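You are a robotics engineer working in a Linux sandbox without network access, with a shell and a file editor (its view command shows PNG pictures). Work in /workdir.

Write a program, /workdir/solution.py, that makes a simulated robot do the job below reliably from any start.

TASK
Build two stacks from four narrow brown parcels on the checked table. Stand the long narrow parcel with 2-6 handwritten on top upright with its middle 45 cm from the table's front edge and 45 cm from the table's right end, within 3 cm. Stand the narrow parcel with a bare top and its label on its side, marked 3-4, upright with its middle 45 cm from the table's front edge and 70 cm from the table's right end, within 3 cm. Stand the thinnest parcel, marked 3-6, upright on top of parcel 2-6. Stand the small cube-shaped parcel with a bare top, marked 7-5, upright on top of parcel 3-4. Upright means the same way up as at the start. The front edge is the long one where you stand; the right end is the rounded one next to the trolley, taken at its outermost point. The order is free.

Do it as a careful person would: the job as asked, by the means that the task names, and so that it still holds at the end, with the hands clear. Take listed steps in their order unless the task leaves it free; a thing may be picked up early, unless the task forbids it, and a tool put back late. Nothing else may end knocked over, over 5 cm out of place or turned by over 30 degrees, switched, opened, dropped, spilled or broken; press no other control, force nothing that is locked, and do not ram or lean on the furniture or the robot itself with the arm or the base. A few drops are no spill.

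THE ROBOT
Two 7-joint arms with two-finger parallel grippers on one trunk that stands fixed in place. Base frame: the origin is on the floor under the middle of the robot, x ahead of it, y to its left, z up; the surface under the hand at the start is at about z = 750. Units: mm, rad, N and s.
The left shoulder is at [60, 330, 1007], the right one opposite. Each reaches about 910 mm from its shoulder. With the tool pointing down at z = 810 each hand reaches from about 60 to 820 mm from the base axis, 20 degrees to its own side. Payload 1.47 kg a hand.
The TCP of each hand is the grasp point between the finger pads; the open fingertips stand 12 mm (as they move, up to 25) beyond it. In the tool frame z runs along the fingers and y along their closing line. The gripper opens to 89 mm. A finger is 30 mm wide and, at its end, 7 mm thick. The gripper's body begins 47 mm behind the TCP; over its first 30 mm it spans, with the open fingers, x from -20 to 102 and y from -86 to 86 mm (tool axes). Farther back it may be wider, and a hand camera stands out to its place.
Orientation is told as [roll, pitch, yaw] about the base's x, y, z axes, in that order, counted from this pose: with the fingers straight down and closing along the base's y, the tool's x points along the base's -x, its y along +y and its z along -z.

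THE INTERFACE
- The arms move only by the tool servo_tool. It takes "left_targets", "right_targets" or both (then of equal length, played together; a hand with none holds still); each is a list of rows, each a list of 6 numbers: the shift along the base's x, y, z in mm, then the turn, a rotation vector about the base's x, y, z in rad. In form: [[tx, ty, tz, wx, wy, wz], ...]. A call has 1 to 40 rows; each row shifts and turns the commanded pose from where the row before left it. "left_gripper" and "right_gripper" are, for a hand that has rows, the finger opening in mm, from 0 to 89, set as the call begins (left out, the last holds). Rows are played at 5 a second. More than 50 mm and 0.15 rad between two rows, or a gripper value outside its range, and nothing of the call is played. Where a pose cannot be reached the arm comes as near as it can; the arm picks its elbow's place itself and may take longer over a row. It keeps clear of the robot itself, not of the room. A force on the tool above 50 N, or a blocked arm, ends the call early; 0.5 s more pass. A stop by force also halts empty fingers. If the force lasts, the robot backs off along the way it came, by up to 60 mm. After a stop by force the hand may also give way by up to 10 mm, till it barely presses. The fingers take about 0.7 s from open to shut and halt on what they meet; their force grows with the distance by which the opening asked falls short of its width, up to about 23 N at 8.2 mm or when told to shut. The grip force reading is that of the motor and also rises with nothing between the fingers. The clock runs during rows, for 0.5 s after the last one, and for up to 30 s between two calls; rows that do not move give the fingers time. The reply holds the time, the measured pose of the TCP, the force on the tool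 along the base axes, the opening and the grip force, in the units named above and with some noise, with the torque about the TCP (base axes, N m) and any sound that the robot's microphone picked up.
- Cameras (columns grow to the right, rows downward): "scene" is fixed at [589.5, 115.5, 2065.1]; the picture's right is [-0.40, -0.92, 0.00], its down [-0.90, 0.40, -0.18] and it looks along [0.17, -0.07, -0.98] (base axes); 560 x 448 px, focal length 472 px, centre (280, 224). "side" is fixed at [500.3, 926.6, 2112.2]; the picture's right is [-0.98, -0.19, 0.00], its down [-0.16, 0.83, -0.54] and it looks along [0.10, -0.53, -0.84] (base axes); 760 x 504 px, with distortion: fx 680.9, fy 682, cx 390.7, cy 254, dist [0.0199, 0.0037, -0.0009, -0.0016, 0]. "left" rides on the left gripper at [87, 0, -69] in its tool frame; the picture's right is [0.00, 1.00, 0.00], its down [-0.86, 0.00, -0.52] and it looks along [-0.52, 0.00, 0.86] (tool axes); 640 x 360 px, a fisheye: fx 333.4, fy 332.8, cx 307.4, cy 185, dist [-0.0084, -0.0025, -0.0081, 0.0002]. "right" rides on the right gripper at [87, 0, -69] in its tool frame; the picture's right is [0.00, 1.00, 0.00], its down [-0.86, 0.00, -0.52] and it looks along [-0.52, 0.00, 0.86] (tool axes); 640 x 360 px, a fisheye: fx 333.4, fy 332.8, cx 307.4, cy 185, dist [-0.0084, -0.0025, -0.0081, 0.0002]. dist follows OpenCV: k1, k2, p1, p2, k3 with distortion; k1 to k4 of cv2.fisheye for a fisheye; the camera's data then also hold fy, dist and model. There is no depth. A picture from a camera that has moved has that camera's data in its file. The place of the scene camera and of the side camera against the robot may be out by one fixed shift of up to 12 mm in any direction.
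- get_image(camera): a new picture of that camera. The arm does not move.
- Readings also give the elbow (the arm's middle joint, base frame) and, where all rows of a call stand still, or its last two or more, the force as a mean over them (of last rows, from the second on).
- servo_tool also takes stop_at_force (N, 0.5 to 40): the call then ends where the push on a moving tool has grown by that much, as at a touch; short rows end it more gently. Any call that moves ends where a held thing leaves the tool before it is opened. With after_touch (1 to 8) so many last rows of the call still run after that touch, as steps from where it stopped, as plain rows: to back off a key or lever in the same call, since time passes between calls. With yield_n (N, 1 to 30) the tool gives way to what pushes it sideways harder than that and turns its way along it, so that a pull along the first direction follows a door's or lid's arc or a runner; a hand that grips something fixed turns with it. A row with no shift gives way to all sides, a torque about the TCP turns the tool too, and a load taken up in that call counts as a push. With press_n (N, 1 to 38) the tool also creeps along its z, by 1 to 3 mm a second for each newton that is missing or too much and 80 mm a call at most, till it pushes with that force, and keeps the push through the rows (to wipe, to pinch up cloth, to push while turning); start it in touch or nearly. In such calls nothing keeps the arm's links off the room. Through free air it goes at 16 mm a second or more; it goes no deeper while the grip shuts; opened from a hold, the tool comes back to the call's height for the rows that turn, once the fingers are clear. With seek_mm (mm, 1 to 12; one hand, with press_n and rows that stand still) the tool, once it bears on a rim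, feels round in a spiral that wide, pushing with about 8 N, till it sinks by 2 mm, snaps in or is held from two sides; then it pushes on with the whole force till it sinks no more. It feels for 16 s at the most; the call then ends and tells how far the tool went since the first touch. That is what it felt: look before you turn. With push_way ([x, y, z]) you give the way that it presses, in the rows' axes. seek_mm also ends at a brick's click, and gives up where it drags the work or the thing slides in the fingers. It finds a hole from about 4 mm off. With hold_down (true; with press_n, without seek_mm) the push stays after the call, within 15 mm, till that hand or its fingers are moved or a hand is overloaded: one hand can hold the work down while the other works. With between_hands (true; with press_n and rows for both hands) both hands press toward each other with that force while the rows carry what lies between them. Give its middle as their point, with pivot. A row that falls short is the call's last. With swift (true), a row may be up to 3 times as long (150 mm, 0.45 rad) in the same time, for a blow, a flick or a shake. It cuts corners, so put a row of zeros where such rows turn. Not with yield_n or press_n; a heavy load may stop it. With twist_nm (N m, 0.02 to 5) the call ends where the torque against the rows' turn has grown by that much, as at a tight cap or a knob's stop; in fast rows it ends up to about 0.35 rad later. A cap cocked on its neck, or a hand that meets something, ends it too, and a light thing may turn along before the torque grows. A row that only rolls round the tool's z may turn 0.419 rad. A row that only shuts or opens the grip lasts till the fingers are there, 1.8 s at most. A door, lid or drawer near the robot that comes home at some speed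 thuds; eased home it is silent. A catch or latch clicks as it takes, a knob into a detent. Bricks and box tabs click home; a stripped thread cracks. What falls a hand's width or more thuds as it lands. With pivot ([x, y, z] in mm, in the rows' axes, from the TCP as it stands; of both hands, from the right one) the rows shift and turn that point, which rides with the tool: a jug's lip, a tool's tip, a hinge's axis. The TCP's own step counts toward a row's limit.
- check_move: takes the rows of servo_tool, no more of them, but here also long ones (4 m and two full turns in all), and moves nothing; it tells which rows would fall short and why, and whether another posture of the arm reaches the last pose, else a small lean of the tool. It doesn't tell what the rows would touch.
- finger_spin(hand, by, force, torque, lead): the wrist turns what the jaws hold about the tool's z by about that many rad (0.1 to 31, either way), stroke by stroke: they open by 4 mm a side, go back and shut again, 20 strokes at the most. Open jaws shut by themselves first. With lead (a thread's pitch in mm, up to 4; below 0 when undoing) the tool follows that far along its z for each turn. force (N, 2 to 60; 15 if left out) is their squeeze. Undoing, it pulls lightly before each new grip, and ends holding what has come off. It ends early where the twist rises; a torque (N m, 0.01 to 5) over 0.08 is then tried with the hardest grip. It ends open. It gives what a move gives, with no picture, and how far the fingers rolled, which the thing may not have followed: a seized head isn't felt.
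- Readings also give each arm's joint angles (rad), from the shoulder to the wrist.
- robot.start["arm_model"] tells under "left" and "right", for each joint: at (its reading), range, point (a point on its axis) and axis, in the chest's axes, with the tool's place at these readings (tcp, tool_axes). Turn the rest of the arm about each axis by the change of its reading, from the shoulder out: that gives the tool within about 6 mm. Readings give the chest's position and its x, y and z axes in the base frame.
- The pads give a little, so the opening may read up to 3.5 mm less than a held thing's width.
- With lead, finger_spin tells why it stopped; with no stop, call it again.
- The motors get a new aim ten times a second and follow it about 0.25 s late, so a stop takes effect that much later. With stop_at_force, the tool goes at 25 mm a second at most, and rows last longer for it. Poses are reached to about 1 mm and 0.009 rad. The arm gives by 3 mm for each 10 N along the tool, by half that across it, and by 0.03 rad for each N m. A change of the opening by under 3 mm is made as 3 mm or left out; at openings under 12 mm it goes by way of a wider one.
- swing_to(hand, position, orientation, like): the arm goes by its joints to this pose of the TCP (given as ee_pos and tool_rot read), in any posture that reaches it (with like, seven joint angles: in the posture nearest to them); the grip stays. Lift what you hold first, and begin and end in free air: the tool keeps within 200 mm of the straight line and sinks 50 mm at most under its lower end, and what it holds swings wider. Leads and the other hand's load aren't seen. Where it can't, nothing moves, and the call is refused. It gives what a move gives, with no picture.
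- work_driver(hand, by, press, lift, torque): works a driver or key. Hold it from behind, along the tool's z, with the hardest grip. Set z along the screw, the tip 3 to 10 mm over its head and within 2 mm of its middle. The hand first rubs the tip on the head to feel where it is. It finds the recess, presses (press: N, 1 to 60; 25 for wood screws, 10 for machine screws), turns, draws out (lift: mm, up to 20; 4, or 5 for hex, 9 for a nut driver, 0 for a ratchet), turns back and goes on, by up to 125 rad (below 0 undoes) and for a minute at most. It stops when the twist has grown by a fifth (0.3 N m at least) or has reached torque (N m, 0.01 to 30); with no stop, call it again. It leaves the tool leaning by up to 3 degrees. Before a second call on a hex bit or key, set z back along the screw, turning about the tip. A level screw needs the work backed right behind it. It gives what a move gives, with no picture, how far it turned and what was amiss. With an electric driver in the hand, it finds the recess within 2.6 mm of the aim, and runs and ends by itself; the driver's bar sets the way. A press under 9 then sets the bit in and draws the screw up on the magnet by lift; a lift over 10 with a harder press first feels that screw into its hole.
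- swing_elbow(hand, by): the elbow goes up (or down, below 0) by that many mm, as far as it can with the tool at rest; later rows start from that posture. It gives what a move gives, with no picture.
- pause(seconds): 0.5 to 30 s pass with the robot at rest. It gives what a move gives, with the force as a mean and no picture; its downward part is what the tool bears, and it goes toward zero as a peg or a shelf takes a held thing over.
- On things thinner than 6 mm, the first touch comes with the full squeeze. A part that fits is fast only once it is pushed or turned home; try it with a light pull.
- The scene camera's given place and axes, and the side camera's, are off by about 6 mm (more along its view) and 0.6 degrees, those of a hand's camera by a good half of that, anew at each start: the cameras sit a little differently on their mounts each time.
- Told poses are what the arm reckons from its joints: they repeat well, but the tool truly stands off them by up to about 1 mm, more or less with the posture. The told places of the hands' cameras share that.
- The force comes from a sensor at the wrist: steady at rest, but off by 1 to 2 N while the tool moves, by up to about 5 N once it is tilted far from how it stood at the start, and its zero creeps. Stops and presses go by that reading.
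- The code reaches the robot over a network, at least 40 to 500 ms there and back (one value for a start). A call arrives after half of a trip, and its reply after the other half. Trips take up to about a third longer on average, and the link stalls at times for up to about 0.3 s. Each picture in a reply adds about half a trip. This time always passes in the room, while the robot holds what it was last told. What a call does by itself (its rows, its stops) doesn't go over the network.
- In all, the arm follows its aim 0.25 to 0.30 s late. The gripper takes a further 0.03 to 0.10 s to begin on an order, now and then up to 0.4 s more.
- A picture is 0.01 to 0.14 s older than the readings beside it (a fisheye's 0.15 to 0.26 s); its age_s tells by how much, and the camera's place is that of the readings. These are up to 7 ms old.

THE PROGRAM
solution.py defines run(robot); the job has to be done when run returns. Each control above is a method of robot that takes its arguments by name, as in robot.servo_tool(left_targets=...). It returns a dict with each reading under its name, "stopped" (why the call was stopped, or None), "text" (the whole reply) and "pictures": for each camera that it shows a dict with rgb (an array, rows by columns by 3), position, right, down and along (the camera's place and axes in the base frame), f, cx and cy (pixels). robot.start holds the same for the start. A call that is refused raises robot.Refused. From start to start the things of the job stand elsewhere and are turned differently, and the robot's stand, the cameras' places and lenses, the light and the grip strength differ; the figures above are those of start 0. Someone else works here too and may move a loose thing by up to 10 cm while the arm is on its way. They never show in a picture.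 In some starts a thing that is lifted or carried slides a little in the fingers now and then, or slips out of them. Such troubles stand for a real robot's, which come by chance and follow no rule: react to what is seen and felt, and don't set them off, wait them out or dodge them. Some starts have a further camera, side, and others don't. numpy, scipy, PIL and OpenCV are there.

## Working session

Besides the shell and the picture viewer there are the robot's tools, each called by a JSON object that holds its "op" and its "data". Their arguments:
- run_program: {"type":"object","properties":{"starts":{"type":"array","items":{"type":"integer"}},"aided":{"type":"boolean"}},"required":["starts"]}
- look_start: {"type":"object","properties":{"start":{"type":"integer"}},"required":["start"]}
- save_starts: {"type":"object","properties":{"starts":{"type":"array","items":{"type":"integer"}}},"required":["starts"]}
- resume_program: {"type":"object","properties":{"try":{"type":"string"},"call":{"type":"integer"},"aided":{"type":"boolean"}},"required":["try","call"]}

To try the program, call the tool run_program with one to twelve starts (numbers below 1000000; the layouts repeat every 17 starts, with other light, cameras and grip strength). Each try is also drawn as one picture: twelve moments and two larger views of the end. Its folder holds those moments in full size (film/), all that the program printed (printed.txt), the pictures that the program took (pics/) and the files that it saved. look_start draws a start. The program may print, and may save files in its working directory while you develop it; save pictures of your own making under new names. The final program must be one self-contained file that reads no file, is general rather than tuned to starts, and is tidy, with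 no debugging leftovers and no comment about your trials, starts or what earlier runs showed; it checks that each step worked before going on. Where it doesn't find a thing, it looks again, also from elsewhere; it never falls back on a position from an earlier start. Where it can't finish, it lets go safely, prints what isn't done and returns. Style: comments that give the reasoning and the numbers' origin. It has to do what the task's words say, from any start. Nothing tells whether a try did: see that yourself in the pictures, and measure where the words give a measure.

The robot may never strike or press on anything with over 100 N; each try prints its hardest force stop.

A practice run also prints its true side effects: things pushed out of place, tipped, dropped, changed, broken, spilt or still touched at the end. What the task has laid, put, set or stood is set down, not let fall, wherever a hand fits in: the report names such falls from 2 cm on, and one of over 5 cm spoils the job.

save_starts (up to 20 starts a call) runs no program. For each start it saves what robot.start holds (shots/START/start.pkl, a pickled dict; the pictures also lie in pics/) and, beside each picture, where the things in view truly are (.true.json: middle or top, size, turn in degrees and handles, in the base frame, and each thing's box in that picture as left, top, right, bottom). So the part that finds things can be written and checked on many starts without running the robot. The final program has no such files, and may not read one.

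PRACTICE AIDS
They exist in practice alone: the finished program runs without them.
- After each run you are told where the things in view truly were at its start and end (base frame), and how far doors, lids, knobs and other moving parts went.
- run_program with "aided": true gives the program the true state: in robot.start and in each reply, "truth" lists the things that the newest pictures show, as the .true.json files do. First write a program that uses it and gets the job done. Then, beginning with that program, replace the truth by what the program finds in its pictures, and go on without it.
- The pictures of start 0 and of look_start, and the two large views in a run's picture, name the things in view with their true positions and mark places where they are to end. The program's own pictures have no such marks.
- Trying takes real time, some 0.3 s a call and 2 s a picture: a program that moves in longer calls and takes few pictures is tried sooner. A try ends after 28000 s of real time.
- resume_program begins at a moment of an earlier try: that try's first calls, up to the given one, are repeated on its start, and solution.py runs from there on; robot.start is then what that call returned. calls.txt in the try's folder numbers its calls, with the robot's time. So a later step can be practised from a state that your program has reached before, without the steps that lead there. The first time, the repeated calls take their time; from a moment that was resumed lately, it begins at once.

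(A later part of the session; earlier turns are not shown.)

```bash
cd /workdir; cat runs/007_start2/debug.txt; cat runs/007_start2/calls.txt; cat dev/core.py
```

```text
  #1 5.8 l n26 [560.5, 190.4, 1150.3] F[-0.6, 0.4, 0.7] w88.7 r n26 [560.8, -189.7, 1150.3] F[0.0, -0.2, 0.1] w88.7 
  #4 8.1 l n7 [690.6, 230.4, 1150.4] F[-0.2, 0.5, 1.1] w88.7 r n7 [690.6, -230.2, 1150.3] F[0.2, -0.2, 0.0] w88.7 
  #7 11.3 l n10 [500.7, 380.6, 1170.2] F[-0.3, 0.5, 0.9] w88.7 r n10 [501.2, -378.9, 1170.9] F[0.0, 0.2, 0.1] w88.7 
  #10 13.7 l n8 [661.3, 400.1, 1150.2] F[-0.4, 0.5, 1.2] w88.7 r n8 [661.6, -399.3, 1151.2] F[0.1, -0.4, -0.3] w88.7 
  #13 17.5 l n12 [520.1, 159.9, 1200.5] F[-0.5, 0.6, 1.2] w88.7 r n12 [520.7, -158.9, 1201.3] F[-0.2, -0.4, -0.1] w88.7 
  #16 19.8 l n7 [641.0, 169.7, 1181.0] F[-0.2, 0.9, 0.9] w88.7 r n7 [640.8, -169.6, 1181.1] F[-0.1, -0.2, -0.6] w88.7 
SURVEY cpu3.0 None clutter 63049 {'left': array([-1.1, -4.1,  4.2]), 'right': array([3.4, 2.6, 6.5])}
    2-6 None true [527.0, -69.0] z750.0 yaw-90.0 tilt0
    3-4 None true [506.0, 214.0] z750.0 yaw-90.0 tilt0
    3-6 None true [512.0, -201.0] z750.0 yaw171.0 tilt0
    7-5 None true [496.0, 370.0] z750.0 yaw131.0 tilt0
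PLAN cpu0.0 None
  #19 24.6 l n11 [440.7, 350.1, 1131.4] F[0.1, 0.1, 0.4] w88.7 r n11 [441.0, -349.1, 1131.5] F[0.0, -0.4, -0.2] w88.7 
1 5.8 s servo_tool
2 5.9 s get_image
3 6.0 s get_image
4 8.1 s servo_tool
5 8.2 s get_image
6 8.2 s get_image
7 11.3 s servo_tool
8 11.4 s get_image
9 11.5 s get_image
10 13.7 s servo_tool
11 13.8 s get_image
12 13.9 s get_image
13 17.5 s servo_tool
14 17.6 s get_image
15 17.7 s get_image
16 19.8 s servo_tool
17 19.8 s get_image
18 19.9 s get_image
19 24.6 s servo_tool
"""Build two stacks from four narrow parcels on the checked table.

The hand cameras measure the table's edges and fit a box to each parcel.  The program then
makes one checked move at a time, always the next one that the latest measurements call
for, so a parcel that was shifted or has slipped is simply found and taken again.

Units are mm and rad, in the robot's base frame.
"""
import itertools
from dataclasses import dataclass, replace

import cv2
import numpy as np
from scipy.spatial import cKDTree
from scipy.spatial.transform import Rotation

# ---------------------------------------------------------------------------- the job

TABLE_Z = 750.0
# Length, width and height as the outlines show them.  The edges are rounded and the sides
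# bulge, so a parcel is up to BULGE wider between the fingers.
SIZES = {"2-6": (167.0, 66.5, 120.0), "3-4": (146.0, 75.0, 120.0),
         "3-6": (120.0, 47.0, 120.0), "7-5": (91.0, 76.0, 90.0)}
BULGE = 4.0
LABEL_ON_TOP = ("2-6", "3-6")
STANDS_ON = {"3-6": "2-6", "7-5": "3-4"}
FROM_FRONT = 450.0
FROM_RIGHT_END = {"2-6": 450.0, "3-4": 700.0}
SKIRT_ALLOWANCE = 18.0
PLACED = 6.0
CENTRED = 12.0

# -------------------------------------------------------------------------- the robot

OPEN = 89.0
SHOULDERS = {"left": np.array([60.0, 330.0, 1007.0]), "right": np.array([60.0, -330.0, 1007.0])}
SIDE = {"left": 1, "right": -1}
TOOL_AT_ZERO = np.diag([-1.0, 1.0, -1.0])
HOVER = 45.0
LIFT = 28.0
GOOD_FIT = 0.75


# --------------------------------------------------------------------------- geometry

def turn_z(angle):
    """Rotation matrices about z, for one angle or an array of them."""
    c, s = np.cos(angle), np.sin(angle)
    m = np.zeros(np.shape(angle) + (3, 3))
    m[..., 0, 0], m[..., 0, 1], m[..., 1, 0], m[..., 1, 1], m[..., 2, 2] = c, -s, s, c, 1
    return m


def wrap(angle, period=2 * np.pi):
    return (angle + period / 2) % period - period / 2


def ramp(x, zero, one):
    """A soft threshold: 0 at `zero`, 1 at `one`."""
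    return np.clip((x - zero) / (one - zero), 0, 1).astype(np.float32)


def climb(score, start, steps, halvings):
    """Maximise `score`, which rates many parameter rows at once, by a pattern search."""
    x = np.array(start, float)
    choices = [(0, -step, step) if step else (0,) for step in steps]
    offsets = np.array(list(itertools.product(*choices)), float)
    for _ in range(halvings + 1):
        for _ in range(12):
            values = score(x + offsets)
            best = int(np.argmax(values))
            x += offsets[best]
            if best == 0:
                break
        offsets /= 2
    return x, float(values[best])


def unit_edges():
    """Points on the 12 edges of a unit box, each with its edge's direction and two faces."""
    eye = np.eye(3)
    rows = []
    for axis, i, j in itertools.product(range(3), (-1, 1), (-1, 1)):
        a, b = i * eye[(axis + 1) % 3], j * eye[(axis + 2) % 3]
        # The very corners are left out: they are dented.
        rows += [(a + b + t * eye[axis], eye[axis], a, b) for t in np.linspace(-0.85, 0.85, 10)]
    rows = np.array(rows)
    return rows[:, 0], rows[:, 1], rows[:, 2:]


EDGE_POINTS, EDGE_ALONG, EDGE_FACES = unit_edges()
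CORNERS = np.array(list(itertools.product((-1, 1), repeat=3)), float)
WIREFRAME = np.vstack([CORNERS, EDGE_POINTS])


@dataclass(frozen=True)
class Box:
    """A parcel: the middle of its underside, the direction of its length, and how well it fits."""
    size: tuple
    x: float
    y: float
    z: float
    yaw: float
    fit: float = 0.0

    @property
    def xy(self):
        return np.array([self.x, self.y])

    @property
    def top(self):
        return self.z + self.size[2]

    def points(self, unit):
        """Base-frame points for coordinates that run from -1 to 1 along the box's axes."""
        local = np.asarray(unit) * self.size / 2
        return local @ turn_z(self.yaw).T + [self.x, self.y, self.z + self.size[2] / 2]

    def distance(self, points):
        """How far points lie outside the box; below zero inside it."""
        beyond = np.abs((points - self.points([0, 0, 0])) @ turn_z(self.yaw)) - np.array(self.size) / 2
        return np.linalg.norm(np.maximum(beyond, 0), axis=-1) + np.minimum(beyond.max(-1), 0)

    def offset(self, other):
        return float(np.linalg.norm(self.xy - other.xy))

    def gap(self, other):
        """The space between two boxes; below zero where they overlap."""
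        probe = np.vstack([WIREFRAME, WIREFRAME * 0.5])
        return min(self.distance(other.points(probe)).min(), other.distance(self.points(probe)).min())


@dataclass(frozen=True)
class Table:
    """Table coordinates: distance from the front edge and from the right end."""
    corner: np.ndarray
    yaw: float

    def to_base(self, local):
        return self.corner + np.asarray(local) @ turn_z(self.yaw)[:2, :2].T

    def to_local(self, xy):
        return (xy - self.corner) @ turn_z(self.yaw)[:2, :2]

    def holds(self, xy, margin):
        """Whether places lie on the table, whose round end falls back 125 mm to the corners."""
        back, left = np.moveaxis(self.to_local(xy), -1, 0)
        return (back > margin) & (left > margin + 125 * (back / 490 - 1) ** 2)


# ----------------------------------------------------------------------------- seeing

def sample(image, pixels):
    """Interpolate an image at an array of (column, row) places; zero outside it."""
    flat = pixels.reshape(-1, 2).astype(np.float32)
    rows = np.concatenate([flat, np.zeros((-len(flat) % 1024 + 1024, 2), np.float32)]).reshape(-1, 1024, 2)
    values = cv2.remap(image, rows, None, cv2.INTER_LINEAR).reshape((-1,) + image.shape[2:])
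    return values[:len(flat)].reshape(pixels.shape[:-1] + image.shape[2:])


def table_grid(step, xs, ys):
    x, y = np.meshgrid(np.arange(*xs, step), np.arange(*ys, step), indexing="ij")
    return np.stack([x, y, np.full(x.shape, TABLE_Z)], -1).astype(float)


CELL = 5
GRID = table_grid(CELL, (250, 1100), (-700, 750))


@dataclass(frozen=True)
class Shot:
    """A hand camera's picture with the state of that hand."""
    picture: dict
    tcp: np.ndarray
    axes: np.ndarray
    opening: float

    def from_tool(self, points):
        return points @ self.axes.T + self.tcp


class Camera:
    """OpenCV's fisheye model; `shift` corrects the told place, in the camera's own axes."""

    def __init__(self, picture, shift=np.zeros(3)):
        self.axes = np.array([picture[key] for key in ("right", "down", "along")], float)
        self.position = np.array(picture["position"], float) + shift @ self.axes
        self.focal = np.array([picture["f"], picture["fy"]])
        self.centre = np.array([picture["cx"], picture["cy"]])
        self.bend = np.r_[picture["dist"][::-1], 1]

    def project(self, points):
        q = (points - self.position) @ self.axes.T
        r = np.hypot(q[..., 0], q[..., 1]) + 1e-9
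        angle = np.arctan2(r, q[..., 2])
        # The polynomial only holds within the picture, up to about 1.3 rad.
        radius = angle * np.polyval(self.bend, np.minimum(angle, 1.3) ** 2)
        return q[..., :2] * (radius / r)[..., None] * self.focal + self.centre


def camera_shift(shots):
    """Find how a camera sits on its mount from the outline of its own open fingers.

    The widest parcel leaves only 4 mm on each side between the fingers, which is about as
    much as the camera's told place is off.  Over several pictures only the fingers stay dark.
    """
    light = np.max([shot.picture["rgb"].max(2) for shot in shots], 0).astype(np.float32)
    shot = shots[-1]
    camera = Camera(shot.picture)
    # A finger is 30 mm wide and 7 mm thick; its rounded tip shows 10.5 mm beyond the TCP.
    finger = np.array([[15, 8.5, -20], [15, 7, 10.5], [15, 0, 10.5], [-15, 0, 10.5], [-15, 0, -15]])
    points, ahead = [], []
    for side in (-1, 1):
        corners = shot.from_tool((finger + [0, shot.opening / 2, 0]) * [1, side, 1])[::side]
        for a, b, count in zip(corners, corners[1:], (12, 4, 12, 12)[::side]):
            points.append(a + np.linspace(0.15, 0.85, count)[:, None] * (b - a))
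            ahead.append(points[-1] + 0.01 * (b - a))
    points, ahead = np.concatenate(points), np.concatenate(ahead)
    tangent = camera.project(ahead) - camera.project(points)
    outward = tangent[:, ::-1] * [-1, 1] / np.linalg.norm(tangent, axis=1, keepdims=True)
    black = np.median(sample(light, camera.project(points) - 10 * outward))
    lit = ramp(light, 1.1 * black, 3 * black)

    shift = np.zeros(3)
    for blur in (6, 3, 1.5):
        soft = cv2.GaussianBlur(lit, (0, 0), blur / 1.5)

        def contrast(shifts):
            pixels = camera.project(points - (shifts @ camera.axes)[:, None])
            return (sample(soft, pixels + blur * outward) - sample(soft, pixels - blur * outward)).mean(1)

        shift, _ = climb(contrast, shift, [blur / 3] * 3, 2)
    return shift


def cloth_white(shots):
    """The colour of the cloth's white checks in this camera and this light."""
    area = table_grid(CELL, (450, 950), (-350, 450)).reshape(-1, 3)
    colours = np.concatenate([sample(cv2.GaussianBlur(shot.picture["rgb"].astype(np.float32), (0, 0), 1),
                                     Camera(shot.picture).project(area)) for shot in shots])
    colours = colours[colours.min(1) > 0] + 4
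    colours = colours[colours.min(1) > np.median(colours.min(1))]
    # The white checks are a quarter of the cloth: the least green half of its brighter half.
    paleness = colours[:, 0] * colours[:, 2] / colours[:, 1] ** 2
    low, high = np.percentile(paleness, [72, 88])
    return np.median(colours[(paleness >= low) & (paleness <= high)], 0)


class View(Camera):
    """A picture sorted into green cloth, cardboard and blue; white is none of them."""

    def __init__(self, shot, white, shift):
        super().__init__(shot.picture, shift)
        smooth = cv2.GaussianBlur(shot.picture["rgb"].astype(np.float32), (0, 0), 0.8)
        colour = np.log((smooth + 4) / white)
        # Log ratios to green don't change with shade.  As (red, blue), the green checks have
        # (-0.3 to -1, -0.2), cardboard (0.2, -0.5), tape (0.05, -0.8), stains (0, -0.35).
        red, blue = colour[..., 0] - colour[..., 1], colour[..., 2] - colour[..., 1]
        self.green = ramp(red, -0.04, -0.16)
        self.card = ramp(red - 0.25 * blue, 0.10, 0.22)
        self.blue = ramp(blue, 0.15, 0.30)
        self.backdrop = np.maximum(self.green, self.blue)
        self.soft = {blur: cv2.GaussianBlur(self.card - self.backdrop, (0, 0), blur / 2) for blur in (10, 5, 3)}
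        # Where the fingers and their knuckles are not in the way.
        self.clear = np.ones(red.shape, np.float32)
        for side in (-1, 1):
            for half, middle in (([17, 8, 35], [0, 6.5, -21]), ([21, 20, 14], [0, 18, -32])):
                part = (CORNERS * half + middle + [0, shot.opening / 2, 0]) * [1, side, 1]
                self.blank(self.clear, shot.from_tool(part))

    def blank(self, mask, points):
        cv2.fillConvexPoly(mask, cv2.convexHull(self.project(points).round().astype(np.int32)), 0)

    def clear_of(self, boxes):
        mask = self.clear.copy()
        for box in boxes:
            self.blank(mask, box.points(WIREFRAME))
        return mask

    def read(self, image, points, mask=None):
        """An image's values where these points show; NaN where they are hidden."""
        pixels = self.project(points)
        seen = sample(self.clear if mask is None else mask, pixels) > 0.99
        return np.where(seen, sample(image, pixels), np.nan)

    def outline(self, size, poses, blur, mask):
        """For boxes at many (x, y, z, yaw): the contrast summed along the outline, and its length."""
        half = np.array(size) / 2
        turn = turn_z(poses[:, 3])
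        middle = poses[:, :3] + [0, 0, half[2]]
        rays = EDGE_POINTS * half - np.einsum("ni,nij->nj", self.position - middle, turn)[:, None]
        # An edge belongs to the outline where just one of its two faces is turned to the camera.
        facing = np.einsum("nki,kfi->nkf", rays, EDGE_FACES) < 0
        n, k = np.nonzero(facing[..., 0] != facing[..., 1])
        outward = np.cross(rays[n, k], EDGE_ALONG[k])
        across, far = np.linalg.norm(outward, axis=1), np.linalg.norm(rays[n, k], axis=1)
        outward *= (np.sign((outward * EDGE_POINTS[k]).sum(1)) / across * blur * far / self.focal[0])[:, None]
        local = EDGE_POINTS[k] * half + np.array([-outward, outward])
        pixels = self.project(np.einsum("nij,snj->sni", turn[n], local) + middle[n])
        weight = sample(mask, pixels).min(0) * (EDGE_ALONG[k] @ half) * across / far ** 2
        inside, outside = sample(self.soft[blur], pixels)
        return np.bincount(n, weight * (inside - outside), len(poses)), np.bincount(n, weight, len(poses))


def outline_fit(size, poses, views, masks, blur):
    """Mean contrast across the outlines: about 1.5 for cardboard on the cloth, 0 for nothing."""
    contrast, length = np.sum([v.outline(size, poses, blur, m) for v, m in zip(views, masks)], 0)
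    return contrast / (length + 0.2)


def refine(box, views, others=(), free=(1, 1, 0, 1)):
    """Move a box until its outline lies on the parcel's; `free` says which of x, y, z, yaw may change."""
    masks = [view.clear_of(others) for view in views]
    pose = [box.x, box.y, box.z, box.yaw]
    for blur, halvings in ((10, 1), (5, 1), (3, 2)):
< truncated lines 349-636 >
...ray(pose) * [1, -SIDE[hand], 1, -SIDE[hand], 1]) for hand in SIDE}
                self.arms.go(routes, left_gripper=OPEN, right_gripper=OPEN)
                for hand in SIDE:
                    shots[hand].append(self.arms.shoot(hand))
            for hand in SIDE:
                if hand not in self.calibration:
                    self.calibration[hand] = cloth_white(shots[hand]), camera_shift([self.first_shots[hand]] + shots[hand])
                views += [View(shot, *self.calibration[hand]) for shot in shots[hand]]
            self.table = self.table or find_table(views)
            if self.table:
                self.parcels = find_parcels(views, self.table)
                if len(self.parcels) == len(SIZES):
                    break
        clutter = find_clutter(views, self.parcels.values())
        self.clutter = cKDTree(clutter)

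    def others(self, name):
        return [box for other, box in self.parcels.items() if other != name]

    def look_at(self, hand, name, expected):
        """Measure a parcel from close by; it has to be about where it is expected."""
        seen = refine(expected, [self.view(hand)], self.others(name))
        if seen.fit < GOOD_FIT or seen.offset(expected) > 15 or abs(seen.yaw - expected.yaw) > 0.15:
            raise Trouble(f"parcel {name} isn't where it was expected")
        self.parcels[name] = seen
        return seen

    def height_in_hand(self, name, grasp):
        """How far the held parcel's top is above the TCP, by how wide it looks."""
        view = self.view(grasp.hand)
        box = grasp.held(SIZES[name], np.r_[self.arms.frame(grasp.hand)[0], self.arms.pose(grasp.hand)[3:]])
        heights = box.z + np.arange(-45.0, 12.0)
        poses = np.array([(box.x, box.y, z, box.yaw) for z in heights])
        fits = outline_fit(box.size, poses, [view], [view.clear], 10)
        seen = refine(replace(box, z=heights[np.argmax(fits)]), [view], free=(1, 1, 1, 0))
        return grasp.depth + seen.z - box.z, seen

    # ---- planning

    def goal(self, name):
        if name in STANDS_ON:
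            base = self.parcels[STANDS_ON[name]]
            return Box(SIZES[name], base.x, base.y, base.top, wrap(base.yaw, np.pi))
        place = self.table.to_base([FROM_FRONT - SKIRT_ALLOWANCE, FROM_RIGHT_END[name]])
        return Box(SIZES[name], *place, TABLE_Z, self.table.yaw)

    def is_done(self, name):
        if name not in self.parcels or STANDS_ON.get(name, name) not in self.parcels:
            return False
        box, goal = self.parcels[name], self.goal(name)
        return abs(box.z - goal.z) < 10 and box.offset(goal) < (CENTRED if name in STANDS_ON else PLACED)

    def clearance(self, name, grasp, poses, loaded):
        """The least distance from the hand, and from the parcel if it is `loaded`, to other things."""
        size = SIZES[name]
        points = np.einsum("nij,kj->nki", tool_axes(poses), hand_points(size[1] + BULGE if loaded else grasp.opening))
        if loaded:
            load = grasp.held(size, np.zeros(5)).points(WIREFRAME[WIREFRAME[:, 2] == -1])
            points = np.hstack([points, np.einsum("nij,kj->nki", turn_z(poses[:, 3]), load)])
        points = (points + poses[:, None, :3]).reshape(-1, 3)
        to_clutter = self.clutter.query(points, distance_upper_bound=40)[0].min()
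        return min([40, to_clutter] + [box.distance(points).min() - BULGE / 2 for box in self.others(name)])

    def grasps(self, name, target):
        """Grasps that reach both the parcel and the target and touch nothing else, best first."""
        box = self.parcels[name]
        for hand in sorted(SIDE, key=lambda hand: -SIDE[hand] * (box.y + target.y)):
            outward = np.arctan2(*(box.xy - SHOULDERS[hand][:2])[::-1])
            nearest = outward + wrap(box.yaw - outward, np.pi)
            for heading in (nearest, nearest - np.pi * np.sign(nearest - outward)):
                if abs(heading - outward) > 2.0:
                    continue
                start = replace(box, yaw=heading)
                for lean in np.radians([*np.arange(20, 48, 2.5), 15, 10, 5, 0]):
                    # The body's lower edge, 47 mm behind the TCP and 20 mm off the axis, stays 5 mm over the top.
                    deepest = 47 * np.cos(lean) - 20 * np.sin(lean) - 5
                    grasp = Grasp(hand, lean, deepest, OPEN)
                    ends = np.array([grasp.pose(start), grasp.pose(target)])
                    if not in_reach(hand, np.vstack([ends, raised(ends, deepest + np.array(HOVER))])).all():
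                        continue
                    for depth, opening in itertools.product((deepest, 14), (OPEN, min(OPEN, box.size[1] + 16))):
                        grasp = Grasp(hand, lean, depth, opening)
                        if self.clearance(name, grasp, np.array([grasp.pose(start), grasp.pose(target)]), False) > 4:
                            yield grasp, start
                            break

    def low_way(self, name, grasp, start, end):
        """Poses from start to end on one level that keep the load off other things, or None."""
        wanted = min(25, self.clearance(name, grasp, np.array([start]), True) - 1,
                     self.clearance(name, grasp, np.array([end]), True) - 1)
        ways = [[start, end]]
        for angle, length in itertools.product(start[3] + np.radians(range(0, 360, 30)), range(50, 351, 50)):
            corner = start + [length * np.cos(angle), length * np.sin(angle), 0, 0, 0]
            ways += [[start, corner, end], [start, corner, np.r_[corner[:3], end[3:]], end]]
        for way in sorted(ways, key=lambda way: len(track(way, 5))):
            poses = track(way, 15)
            if (wanted > 0 and in_reach(grasp.hand, poses).all() and self.table.holds(poses[:, :2], 50).all()
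                    and self.clearance(name, grasp, poses, True) >= wanted):
                return way[1:]
        return None

    def legs(self, name, grasp, box, target):
        """The carry from the lifted parcel to over the target, in legs; the hold is checked after each.

        The parcel stays low, where a slip does no harm, and climbs only right beside its base.
        """
        start, end = raised(grasp.pose(box), LIFT), raised(grasp.pose(target), LIFT)
        if abs(start[2] - end[2]) < 10 or start[2] > end[2]:
            way = self.low_way(name, grasp, start, np.r_[end[:2], start[2], end[3:]])
            if way is not None:
                return [way]
        else:
            across = turn_z(target.yaw)[:, 1]
            for side in sorted((1, -1), key=lambda side: -side * (start[:3] - end[:3]) @ across):
                for apart in range(90, 151, 10):
                    beside = np.r_[end[:3] + side * apart * across, end[3:]]
                    foot = np.r_[beside[:2], start[2], end[3:]]
                    if self.clearance(name, grasp, track([foot, beside, end], 15), True) > 18:
                        way = self.low_way(name, grasp, start, foot)
                        if way is not None and in_reach(grasp.hand, beside):
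                            return [way, [beside], [end]]
                        break
        for height in range(40, 281, 40):
            way = [raised(start, height), np.r_[end[:2], start[2] + height, end[3:]]]
            poses = track(way, 15)
            if way[1][2] >= end[2] and in_reach(grasp.hand, poses).all() and self.clearance(name, grasp, poses, True) > 22:
                return [way[:1], way[1:]]
        return None

    def plan(self, name, target):
        """A grasp and a carry that the arm can do, or None."""
        if any(target.gap(box) < 5 for box in self.others(name) if box.top > target.z + 10):
            return None
        for grasp, box in itertools.islice(self.grasps(name, target), 12):
            legs = self.legs(name, grasp, box, target)
            if legs is not None:
                approach = self.route(grasp.hand, raised(grasp.pose(box), grasp.depth + HOVER))
                poses = approach + [grasp.pose(box), raised(grasp.pose(box), LIFT)] + sum(legs, []) + [grasp.pose(target)]
                if self.arms.can_go(grasp.hand, track([self.arms.pose(grasp.hand)] + poses, 150)[1:]):
                    return name, grasp, box, legs, target
        return None

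    def above(self, hand, pose, z):
        """The pose raised to z, and drawn back along its heading as far as the reach demands."""
        for back in range(0, 300, 10):
            high = np.r_[pose[:2] - back * turn_z(pose[3])[:2, 0], max(z, pose[2]), pose[3:]]
            if in_reach(hand, high):
                return high
        return np.r_[pose[:2], max(z, pose[2]), pose[3:]]

    def route(self, hand, pose):
        """The way of an empty hand: up, over everything on the table, and down."""
        z = max([TABLE_Z + 170] + [box.top for box in self.parcels.values()]) + 70
        return [self.above(hand, self.arms.pose(hand), z), self.above(hand, pose, z), pose]

    def spare_places(self, name):
        """Free places on the table, clear of the goals, nearest to the parcel first."""
        box = self.parcels[name]
        keep_off = self.others(name) + [self.goal(base) for base in FROM_RIGHT_END]
        spots = [Box(box.size, *self.table.to_base(local), TABLE_Z, self.table.yaw)
                 for local in itertools.product(range(180, 421, 40), range(200, 901, 50))]
        for spot in sorted(spots, key=box.offset):
            if (spot.offset(box) > 30 and all(spot.gap(other) > 55 for other in keep_off)
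                    and self.clutter.query(spot.points(WIREFRAME))[0].min() > 55):
                yield spot

    def plan_aside(self, name):
        plans = (self.plan(name, spot) for spot in itertools.islice(self.spare_places(name), 4))
        return next(filter(None, plans), None)

    def next_plan(self):
        """The next move: a base to its goal, a load onto its base, or else something out of the way."""
        due = [base for base in FROM_RIGHT_END if base in self.parcels and not self.is_done(base)]
        due += [load for load, base in STANDS_ON.items()
                if load in self.parcels and self.is_done(base) and not self.is_done(load)]
        for name in due:
            riders = [load for load, base in STANDS_ON.items()
                      if base == name and load in self.parcels and self.parcels[load].z > TABLE_Z + 10]
            plan = self.plan_aside(riders[0]) if riders else self.plan(name, self.goal(name))
            if plan:
                return plan
        for name in due:
            near = [other for other, box in self.parcels.items() if other != name and not self.is_done(other)
                    and min(box.gap(self.parcels[name]), box.gap(self.goal(name))) < 55]
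            plan = next(filter(None, map(self.plan_aside, near + [name])), None)
            if plan:
                return plan
        return None

    # ---- acting

    def take(self, name, grasp, box):
        """Aim from just above the parcel until two looks agree, then feel down and grip."""
        hand = grasp.hand
        idle = next(other for other in SIDE if other != hand)
        self.arms.go({idle: self.route(idle, parked(idle)),
                      hand: self.route(hand, raised(grasp.pose(box), grasp.depth + HOVER))})
        for _ in range(4):
            aimed, box = box, self.look_at(hand, name, box)
            if box.offset(aimed) < 3 and abs(box.yaw - aimed.yaw) < 0.03:
                break
            self.arms.go({hand: [raised(grasp.pose(box), grasp.depth + HOVER)]}, 10)
        else:
            raise Trouble(f"parcel {name} doesn't keep still")
        # The fingertips reach up to 20 mm below the TCP.
        self.arms.play({hand: between(self.arms.pose(hand), raised(grasp.pose(box), grasp.depth + 32), 10)},
                       **{hand + "_gripper": grasp.opening})
        if self.arms.feel(hand, grasp.pose(box), 5):
            raise Trouble(f"the fingers touched something on their way down to parcel {name}")
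        self.arms.grip(hand, 0)
        self.check_hold(name, hand)
        return box

    def check_hold(self, name, hand):
        if abs(self.arms.opening(hand) - SIZES[name][1] - BULGE / 2) > 6:
            raise Trouble(f"parcel {name} isn't between the fingers")

    def carry(self, name, grasp, box, legs):
        """Carry the parcel along the legs; returns the grasp as it is at the end, and whether it arrived."""
        hand = grasp.hand
        first, seen = self.height_in_hand(name, grasp)
        slid = 0.0
        self.arms.go({hand: [raised(grasp.pose(box), LIFT)]}, 10)
        for number, leg in enumerate([[]] + legs):
            if leg:
                self.arms.go({hand: [raised(pose, slid) for pose in leg]}, 20)
            self.check_hold(name, hand)
            height, seen = self.height_in_hand(name, grasp)
            slid = max(0.0, first - height)
            if grasp.depth - slid < 8 and number < len(legs):
                return replace(grasp, depth=grasp.depth - slid), False
        return replace(grasp, depth=grasp.depth - slid), True

    def set_down(self, name, grasp, z):
        """Lower the parcel until it rests at height z, let go and see where it stands."""
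        hand, arms = grasp.hand, self.arms
        box = replace(grasp.held(SIZES[name], arms.pose(hand)), z=z)
        rest = grasp.pose(box)
        if arms.pose(hand)[2] > rest[2] + 45:
            arms.go({hand: [raised(rest, 30)]}, 15)
        touched = arms.feel(hand, raised(rest, -12), 4)
        self.check_hold(name, hand)
        arms.grip(hand, grasp.opening)
        arms.go({hand: [self.above(hand, arms.pose(hand), box.top + 90)]}, 20)
        arms.grip(hand, OPEN) if grasp.opening < OPEN else None
        self.look_at(hand, name, box)

    def move(self, name, grasp, box, legs, target):
        box = self.take(name, grasp, box)
        grasp, arrived = self.carry(name, grasp, box, legs)
        self.set_down(name, grasp, target.z if arrived else box.z)

    def recover(self):
        for hand in SIDE:
            if self.arms.opening(hand) < OPEN - 3:
                self.arms.grip(hand, OPEN)

    def run(self):
        self.survey()
        surveyed = True
        for _ in range(20):
            plan = self.next_plan()
            if plan is None:
                if surveyed:
                    break
                self.survey()
                surveyed = True
                continue
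            try:
                self.move(*plan)
                surveyed = False
            except Trouble as trouble:
                print(f"Looking again: {trouble}")
                self.recover()
                self.survey()
                surveyed = True
        self.arms.go({hand: self.route(hand, parked(hand)) for hand in SIDE})
        left = [name for name in SIZES if not self.is_done(name)]
        print("Not done: " + ", ".join(left) if left else "Both stacks stand.")


def run(robot):
    Job(robot).run()
```

```bash
cd /workdir; cat dev/debug.py; cat dev/geom.py; ls runs dev
```

```text
# ======================= development only =======================
import pickle as _pickle, time as _time, traceback as _tb
_LOG=[]; _TXT=[]
def _d(*a): _TXT.append(' '.join(str(x) for x in a))
def _b(b): return f"({b.x:.1f},{b.y:.1f},{b.z:.1f},{np.degrees(b.yaw):.1f} f{b.fit:.2f} h{b.size[2]:.0f})"
_NOM={'2-6':(170,70,120),'3-4':(149,79,120),'3-6':(122,48,120),'7-5':(94,81,90)}
_TR={}
def _note(r):
    for t in r.get('truth') or []:
        for k,v in _NOM.items():
            if t['name']=='parcel' and sorted(t['size'])==sorted(v): _TR[k]=t
def _t(n):
    t=_TR.get(n)
    return f"true {t['centre'][:2]} z{t['foot_top_z'][0]} yaw{t['yaw']} tilt{t['tilt']}" if t else ''
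class _Rec:
    def __init__(s,robot): s.r=robot; s.start=robot.start; _LOG.append(('start',{},robot.start)); _note(robot.start); s.Refused=robot.Refused
    def __getattr__(s,n):
        f=getattr(s.r,n)
        def call(**kw):
            r=f(**kw); _LOG.append((n,kw,r)); _note(r)
            if n=='servo_tool':
                hs=[h for h in('left','right') if h+'_targets' in kw]
                _d(f"  #{len(_LOG)-1} {r['clock']:.1f}",*[f"{h[0]} n{len(kw[h+'_targets'])} {r[h+'_ee_pos']} F{r[h+'_force']} w{r[h+'_width']}" for h in hs],(r['stopped'] or '')[:90],*[f'{k}={v}' for k,v in r.items() if 'sound' in k or 'heard' in k])
            if n=='check_move' and 'short' in r['text']: _d('  CHECK',r['text'][:200])
            return r
        return call
def _wrap(cls,name,after):
    f=getattr(cls,name)
    def g(self,*a,**k):
        t=_time.process_time()
        try: r=f(self,*a,**k)
        except Trouble as e: _d('TROUBLE in',name,e); raise
        after(self,a,r,_time.process_time()-t); return r
    setattr(cls,name,g)
def _sv(s,a,r,t):
    _d(f'SURVEY cpu{t:.1f}',s.table,'clutter',s.clutter.n if s.clutter else None,{h:c[1].round(1) for h,c in s.calibration.items()})
    for n in SIZES: _d('   ',n,_b(s.parcels[n]) if n in s.parcels else None,_t(n))
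_wrap(Job,'survey',_sv)
_wrap(Job,'look_at',lambda s,a,r,t:_d('LOOK',a[1],_b(r),_t(a[1])))
_wrap(Job,'height_in_hand',lambda s,a,r,t:_d('INHAND',a[0],f'{r[0]:.1f}',_b(r[1]),_t(a[0])))
_wrap(Job,'next_plan',lambda s,a,r,t:_d(f'PLAN cpu{t:.1f}',r and (r[0],r[1].hand,f'lean{np.degrees(r[1].lean):.0f} d{r[1].depth:.0f} o{r[1].opening}',_b(r[2]),[[np.round(p[:4],1).tolist() for p in l] for l in r[3]],_b(r[4]))))
_run=run
def run(robot):
    try: _run(_Rec(robot))
    except Exception: _d(_tb.format_exc()); raise
    finally:
        _pickle.dump(_LOG,open('log.pkl','wb')); open('debug.txt','w').write('\n'.join(_TXT)+'\n')
import numpy as np, cv2, pickle, json
def project(p, P):
    P=np.asarray(P,float)
    R=np.array([p['right'],p['down'],p['along']],float)
    q=(P-np.asarray(p['position']))@R.T
    x,y,z=q[...,0],q[...,1],q[...,2]
    fx=p['f']; fy=p.get('fy',fx); m=p.get('model')
    if m=='fisheye':
        r=np.hypot(x,y)+1e-9; th=np.arctan2(r,z); k=p['dist']; t2=th*th
        d=th*(1+t2*(k[0]+t2*(k[1]+t2*(k[2]+t2*k[3]))))/r
        a,b=x*d,y*d
    else:
        a,b=x/z,y/z
        if 'dist' in p:
            k1,k2,p1,p2,k3=p['dist']; r2=a*a+b*b; g=1+r2*(k1+r2*(k2+r2*k3))
            a,b=a*g+2*p1*a*b+p2*(r2+2*a*a), b*g+p1*(r2+2*b*b)+2*p2*a*b
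    return np.stack([fx*a+p['cx'],fy*b+p['cy']],-1)
def ortho(p,z,x0,x1,y0,y1,step):
    xs=np.arange(x1,x0,-step); ys=np.arange(y1,y0,-step)
    X,Y=np.meshgrid(xs,ys,indexing='ij')
    uv=project(p,np.stack([X,Y,np.full_like(X,z,dtype=float)],-1)).astype(np.float32)
    return cv2.remap(p['rgb'],uv[...,0],uv[...,1],cv2.INTER_LINEAR)
def load(s):
    st=pickle.load(open(f'/workdir/shots/{s}/start.pkl','rb'))
    t=json.load(open(f'/workdir/shots/{s}/pics/000_scene.true.json'))['things']
    return st,t
SZ={'2-6':(170,70,120),'3-4':(149,79,120),'3-6':(122,48,120),'7-5':(94,81,90)}
def truths(things):
    out={}
    for t in things:
        for k,v in SZ.items():
            if t['name']=='parcel' and sorted(t['size'])==sorted(v):
                out[k]=(np.array(t['centre'],float),np.radians(t['yaw']+(90 if t['size'][1]>t['size'][0] else 0)),t['tilt'])
    return out
def boxmask(p,c,yaw,sz,grow=0):
    s=np.array(sz)/2+grow; t=np.linspace(-1,1,9); P=[]
    for a in range(3):
        for i in(-1,1):
            for j in(-1,1):
                q=np.zeros((9,3)); q[:,a]=t; q[:,(a+1)%3]=i; q[:,(a+2)%3]=j; P.append(q*s)
    P=np.vstack(P); R=np.array([[np.cos(yaw),-np.sin(yaw),0],[np.sin(yaw),np.cos(yaw),0],[0,0,1]])
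    uv=project(p,P@R.T+c); m=np.zeros(p['rgb'].shape[:2],np.uint8)
    cv2.fillConvexPoly(m,cv2.convexHull(np.round(uv).astype(np.int32)),1); return m>0
dev:
aided1.py
core.py
debug.py
events.py
geom.py
inhand.py
sheet.py
t1.py
t2.py
t3.py
t4.py
t5.py
t6.py
vision.py

runs:
002_start4
003_start4
004_start4
005_start0
005_start1
005_start2
005_start3
005_start5
005_start6
005_start7
005_start8
007_start2
```

```bash
cd /workdir; sed -n 318,615p dev/core.py
```

```text
    return Box(box.size, *pose, fit)


def bare_share(box, views):
    """The share of a box's top that shows cardboard rather than a label."""
    top = box.points([(u, v, 1) for u in np.linspace(-0.7, 0.7, 9) for v in np.linspace(-0.6, 0.6, 5)])
    values = np.concatenate([view.read(view.card, top) for view in views])
    return np.nansum(values) / max(np.isfinite(values).sum(), 1)


def footprints(views, z, height):
    """Cells of GRID over which no view sees cloth at any level from z up to that height."""
    solid = np.full(GRID.shape[:2], np.nan, np.float32)
    for view, level in itertools.product(views, (8, height / 2, height - 8)):
        solid = np.fmin(solid, 1 - view.read(view.backdrop, GRID + [0, 0, z + level - TABLE_Z]))
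    return np.nan_to_num(solid, nan=0.4)


def candidates(views, size, z, allowed, count):
    """The likeliest places for a box of this size that stands at height z, each refined."""
    solid = footprints(views, z, size[2])
    span = int(np.hypot(*size[:2]) / 2 / CELL) + 5
    cells = np.stack(np.meshgrid(*[np.arange(-span, span + 1) * CELL] * 2, indexing="ij"), -1)
    yaws = np.radians(np.arange(0, 180, 7.5))
    scores = []
    for yaw in yaws:
        # A footprint is solid inside, with cloth in a ring around it.
        beyond = (np.abs(cells @ turn_z(yaw)[:2, :2]) - np.array(size[:2]) / 2).max(-1)
        inside, ring = ramp(beyond, 0, -CELL), ramp(beyond, 0, CELL) * (beyond < 18)
        scores.append(cv2.filter2D(solid, -1, inside / inside.sum() - ring / ring.sum()))
    best, turn = np.where(allowed, np.max(scores, 0), 0), np.argmax(scores, 0)
    found = []
    while len(found) < count and best.max() > 0.35:
        cell = np.unravel_index(np.argmax(best), best.shape)
        found.append(refine(Box(size, *GRID[cell][:2], z, yaws[turn[cell]]), views))
        best[np.linalg.norm(GRID - GRID[cell], axis=-1) < 70] = 0
    return found


def find_parcels(views, table):
    """The parcels that stand upright on the table or on their base, by name."""
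    # The front part of the table, as far back as the stacks; the stock stands behind it.
    front = table.holds(GRID[..., :2], 20) & (table.to_local(GRID[..., :2])[..., 0] < FROM_FRONT + 100)
    on_table = {name: candidates(views, size, TABLE_Z, front, 4) for name, size in SIZES.items()}

    def top_matches(name, box):
        return (bare_share(box, views) < 0.5) == (name in LABEL_ON_TOP)

    # Each base is explained alone or with its load, and each load alone; the best fits go first.
    options = [{name: box} for name in SIZES for box in on_table[name] if top_matches(name, box)]
    for load, base in STANDS_ON.items():
        for below in sorted(on_table[base], key=lambda box: -box.fit)[:2]:
            over = np.linalg.norm(GRID[..., :2] - below.xy, axis=-1) < 60
            for above in candidates(views, SIZES[load], below.top, over, 1):
                above = refine(above, views, [below])
                if above.fit > GOOD_FIT and top_matches(load, above):
                    options.append({base: refine(below, views, [above]), load: above})
    found = {}
    for option in sorted(options, key=lambda option: -sum(box.fit for box in option.values())):
        if all(name not in found and box.gap(other) > -8 for name, box in option.items() for other in found.values()):
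            found.update(option)
    for name in found:
        found[name] = refine(found[name], views, [box for other, box in found.items() if other != name])
    return {name: box for name, box in found.items() if box.fit > GOOD_FIT}


def find_clutter(views, parcels):
    """Points that are taken up by things other than the parcels of the job."""
    masks = [view.clear_of([replace(box, size=tuple(np.add(box.size, 12))) for box in parcels]) for view in views]
    standing = np.ones(GRID.shape[:2], bool)
    points = [[[0, 0, -1000]]]
    for level in range(20, 200, 20):
        cells = GRID + [0, 0, level]
        cloth = np.array([v.read(v.green * (1 - v.blue), cells, m) for v, m in zip(views, masks)])
        colour = np.array([v.read(v.card + v.blue, cells, m) for v, m in zip(views, masks)])
        standing &= (np.isfinite(cloth).sum(0) >= 2) & ~(cloth > 0.5).any(0)
        solid = (standing & (colour > 0.5).any(0)).astype(np.uint8)
        points.append(cells[cv2.morphologyEx(solid, cv2.MORPH_OPEN, np.ones((3, 3), np.uint8)) > 0])
    return np.concatenate(points)


def cloth_edge(views, curve, inward, starts, steps):
    """Fit curve(parameters) to where the green cloth ends; the cloth lies towards `inward`."""
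    def contrast(rows, band):
        depths = np.linspace(0.15, 1, 6)[:, None] * band * inward
        line = np.array([curve(*row) for row in rows])[:, :, None]
        step = np.array([v.read(v.green, line + depths) - v.read(v.green, line - depths) for v in views])
        return np.nansum(step, (0, 2, 3)) / (np.isfinite(step).sum((0, 2, 3)) + 60)

    # The first band is two checks wide, so that the checks' own borders cancel.
    best = starts[np.argmax(contrast(starts, 70))]
    for band in (40, 15, 6):
        best, fit = climb(lambda rows: contrast(rows, band), best, np.array(steps) * band / 4, 2)
    return best, fit


def find_table(views):
    """Measure the front edge and the right end, seen from above so that the skirt is hidden."""
    ys = np.arange(-300, 450, 10.0)
    (front, slope), front_fit = cloth_edge(
        views, lambda x, slope: np.c_[x + slope * ys, ys, np.full(ys.shape, TABLE_Z)], np.array([1, 0, 0]),
        np.array([(x, 0) for x in range(200, 600, 10)]), (1, 0.003))
    # Near its outermost point the round end is a parabola; its radius is about a metre.
    xs = front + np.arange(200, 700, 8.0)
    (end, middle, _), end_fit = cloth_edge(
        views, lambda y, x, bend: np.c_[xs, y + bend * (xs - x) ** 2, np.full(xs.shape, TABLE_Z)], np.array([0, 1, 0]),
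        np.array([(y, front + 490, 5e-4) for y in range(-800, -300, 10)]), (1, 4, 1e-5))
    if min(front_fit, end_fit) < 0.4:
        return None
    yaw = -np.arctan(slope)
    back = turn_z(yaw)[:2, 0]
    outermost = np.array([middle, end])
    return Table(outermost - back * ((outermost - [front, 0]) @ back), yaw)


# ----------------------------------------------------------------------------- moving
#
# A pose is (x, y, z, heading, lean).  The fingers lean from straight down towards the
# heading and close across it; the camera is on the side they lean to.

def tool_axes(poses):
    c, s = np.cos(poses[..., 4]), np.sin(poses[..., 4])
    m = np.zeros(c.shape + (3, 3))
    m[..., 0, 0], m[..., 0, 2], m[..., 1, 1], m[..., 2, 0], m[..., 2, 2] = c, s, -1, s, -c
    return turn_z(poses[..., 3]) @ m


def in_reach(hand, poses):
    """Whether the arm is neither stretched nor folded up at these poses.

    By the arm model the wrist lies 247 mm behind the TCP and 76 mm off the tool's axis,
    and upper arm and forearm together are 653 mm long.
    """
    ahead = tool_axes(poses)[..., 2]
    arm = poses[..., :3] - 247 * ahead - SHOULDERS[hand]
    span = np.hypot((arm * ahead).sum(-1), np.linalg.norm(np.cross(arm, ahead), axis=-1) - 76)
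    return (span > 215) & (span < 643)


def raised(pose, by):
    return pose + [0, 0, by, 0, 0]


def between(a, b, step):
    """Poses after a, up to b, that are `step` mm or as many 1/250 rad apart."""
    count = np.ceil(max(np.linalg.norm(b[:3] - a[:3]), 250 * np.linalg.norm(b[3:] - a[3:]), 1e-6) / step)
    return np.linspace(a, b, int(count) + 1)[1:]


def track(poses, step):
    return np.vstack([poses[:1]] + [between(a, b, step) for a, b in zip(poses, poses[1:])])


def hand_points(opening):
    """Points on the outside of the fingers, the knuckles and the body, in the tool's frame."""
    finger = [(x, opening / 2 + y, z) for x in (-16, 0, 16)
              for y, z in ((8, 13), (10, -10), (17, -29), (30, -42))]
    body = [(x, y, z) for x, z in ((-20, -47), (20, -47), (60, -47), (102, -47), (-30, -77), (-45, -120), (-45, -160))
            for y in (0, 22, 43, 65, 86)]
    half = np.array(finger + body, float)
    return np.vstack([half, half * [1, -1, 1]])


class Trouble(Exception):
    """A step didn't work as planned; the message says what was seen or felt."""


class Arms:
    """Turns poses into servo rows and keeps the latest readings."""

    def __init__(self, robot):
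        self.robot = robot
        self.reply = robot.start
        # Rows count from the commanded pose, which the readings only follow to about 1 mm.
        self.aim = {hand: self.frame(hand) for hand in SIDE}

    def frame(self, hand):
        turn = Rotation.from_euler("xyz", self.reply[hand + "_tool_rot"]).as_matrix()
        return np.array(self.reply[hand + "_ee_pos"], float), turn @ TOOL_AT_ZERO

    def pose(self, hand):
        tcp, axes = self.aim[hand]
        # The last joint's stop lies towards the robot, a little to the hand's own side.
        middle = -0.35 * SIDE[hand]
        heading = middle + wrap(np.arctan2(axes[0, 1], -axes[1, 1]) - middle)
        return np.r_[tcp, heading, np.arctan2(axes[2, 0], -axes[2, 2])]

    def opening(self, hand):
        return self.reply[hand + "_width"]

    def rows(self, hand, poses):
        tcp, axes = self.aim[hand]
        places, turns = np.vstack([tcp, poses[:, :3]]), np.concatenate([[axes], tool_axes(poses)])
        spins = Rotation.from_matrix(turns[1:] @ turns[:-1].transpose(0, 2, 1)).as_rotvec()
        return np.hstack([np.diff(places, axis=0), spins]).tolist()

    def play(self, paths, **options):
        """Play equally long lists of poses, one for each hand; say why it stopped, if it did."""
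        for first in range(0, len(next(iter(paths.values()))), 40):
            parts = {hand: path[first:first + 40] for hand, path in paths.items()}
            targets = {hand + "_targets": self.rows(hand, part) for hand, part in parts.items()}
            self.reply = self.robot.servo_tool(**targets, **options)
            for hand, part in parts.items():
                self.aim[hand] = self.frame(hand) if self.reply["stopped"] else (part[-1, :3], tool_axes(part[-1]))
            if self.reply["stopped"]:
                return self.reply["stopped"]
        return None

    def go(self, routes, step=35, **options):
        """Move hands through their poses in free air, `step` mm a row."""
        paths = {hand: track([self.pose(hand)] + list(route), step)[1:] for hand, route in routes.items()}
        # A last row at rest lets the arm settle: a picture is up to 0.26 s old.
        length = max(map(len, paths.values())) + 1
        paths = {hand: np.pad(path, ((0, length - len(path)), (0, 0)), "edge") for hand, path in paths.items()}
        stopped = self.play(paths, **options)
        if stopped:
            raise Trouble(stopped)
        for hand in paths:
            if np.linalg.norm(self.frame(hand)[0] - self.aim[hand][0]) > 8:
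                self.aim[hand] = self.frame(hand)
                raise Trouble(f"the {hand} hand didn't reach its pose")

    def feel(self, hand, pose, force, **options):
        """Move slowly to a pose; say whether something was touched on the way."""
        return self.play({hand: between(self.pose(hand), pose, 5)}, stop_at_force=force, **options) is not None

    def grip(self, hand, opening):
        self.play({hand: np.array([self.pose(hand)] * 3)}, **{hand + "_gripper": opening})

    def can_go(self, hand, poses):
        reply = self.robot.check_move(**{hand + "_targets": self.rows(hand, np.array(poses))})
        return "short" not in reply["text"]

    def shoot(self, hand):
        picture = self.robot.get_image(camera=hand)["pictures"][hand]
        return Shot(picture, *self.frame(hand), self.opening(hand))


@dataclass(frozen=True)
class Grasp:
    """A hold across a parcel's width, over its middle, with the TCP `depth` below its top."""
    hand: str
    lean: float
    depth: float
    opening: float

    def pose(self, box):
        return np.array([box.x, box.y, box.top - self.depth, box.yaw, self.lean])

    def held(self, size, pose):
        return Box(size, pose[0], pose[1], pose[2] + self.depth - size[2], pose[3])


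def parked(hand):
    return np.array([440, 350 * SIDE[hand], 1130, 0, 0.35])


# Where the right hand looks from; the left one mirrors it.  The first pose shows the front
# edge and the front row, the second the right end and the stacks.  The others are further tries.
LOOKOUTS = (((560, -190, 1150, 0, 0.35), (690, -230, 1150, 0, 0.70)),
            ((500, -380, 1170, 0.3, 0.45), (660, -400, 1150, 0.3, 0.70)),
            ((520, -160, 1200, -0.3, 0.50), (640, -170, 1180, -0.3, 0.75)))


class Job:
    def __init__(self, robot):
        self.arms = Arms(robot)
        self.first_shots = {hand: Shot(robot.start["pictures"][hand], *self.arms.frame(hand), self.arms.opening(hand))
                            for hand in SIDE}
        self.calibration = {}
        self.table = None
        self.parcels = {}
        self.clutter = None

    # ---- looking

    def view(self, hand):
        return View(self.arms.shoot(hand), *self.calibration[hand])

    def survey(self):
        """Find the table and all parcels, from further places for as long as one is missing."""
        views = []
        for lookouts in LOOKOUTS:
            shots = {hand: [] for hand in SIDE}
            for pose in lookouts:
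                routes = {hand: self.route(hand, np.array(pose) * [1, -SIDE[hand], 1, -SIDE[hand], 1]) for hand in SIDE}
                self.arms.go(routes, left_gripper=OPEN, right_gripper=OPEN)
                for hand in SIDE:
                    shots[hand].append(self.arms.shoot(hand))
            for hand in SIDE:
                if hand not in self.calibration:
                    self.calibration[hand] = cloth_white(shots[hand]), camera_shift([self.first_shots[hand]] + shots[hand])
                views += [View(shot, *self.calibration[hand]) for shot in shots[hand]]
            self.table = self.table or find_table(views)
            if self.table:
                self.parcels = find_parcels(views, self.table)
                if len(self.parcels) == len(SIZES):
                    break
```

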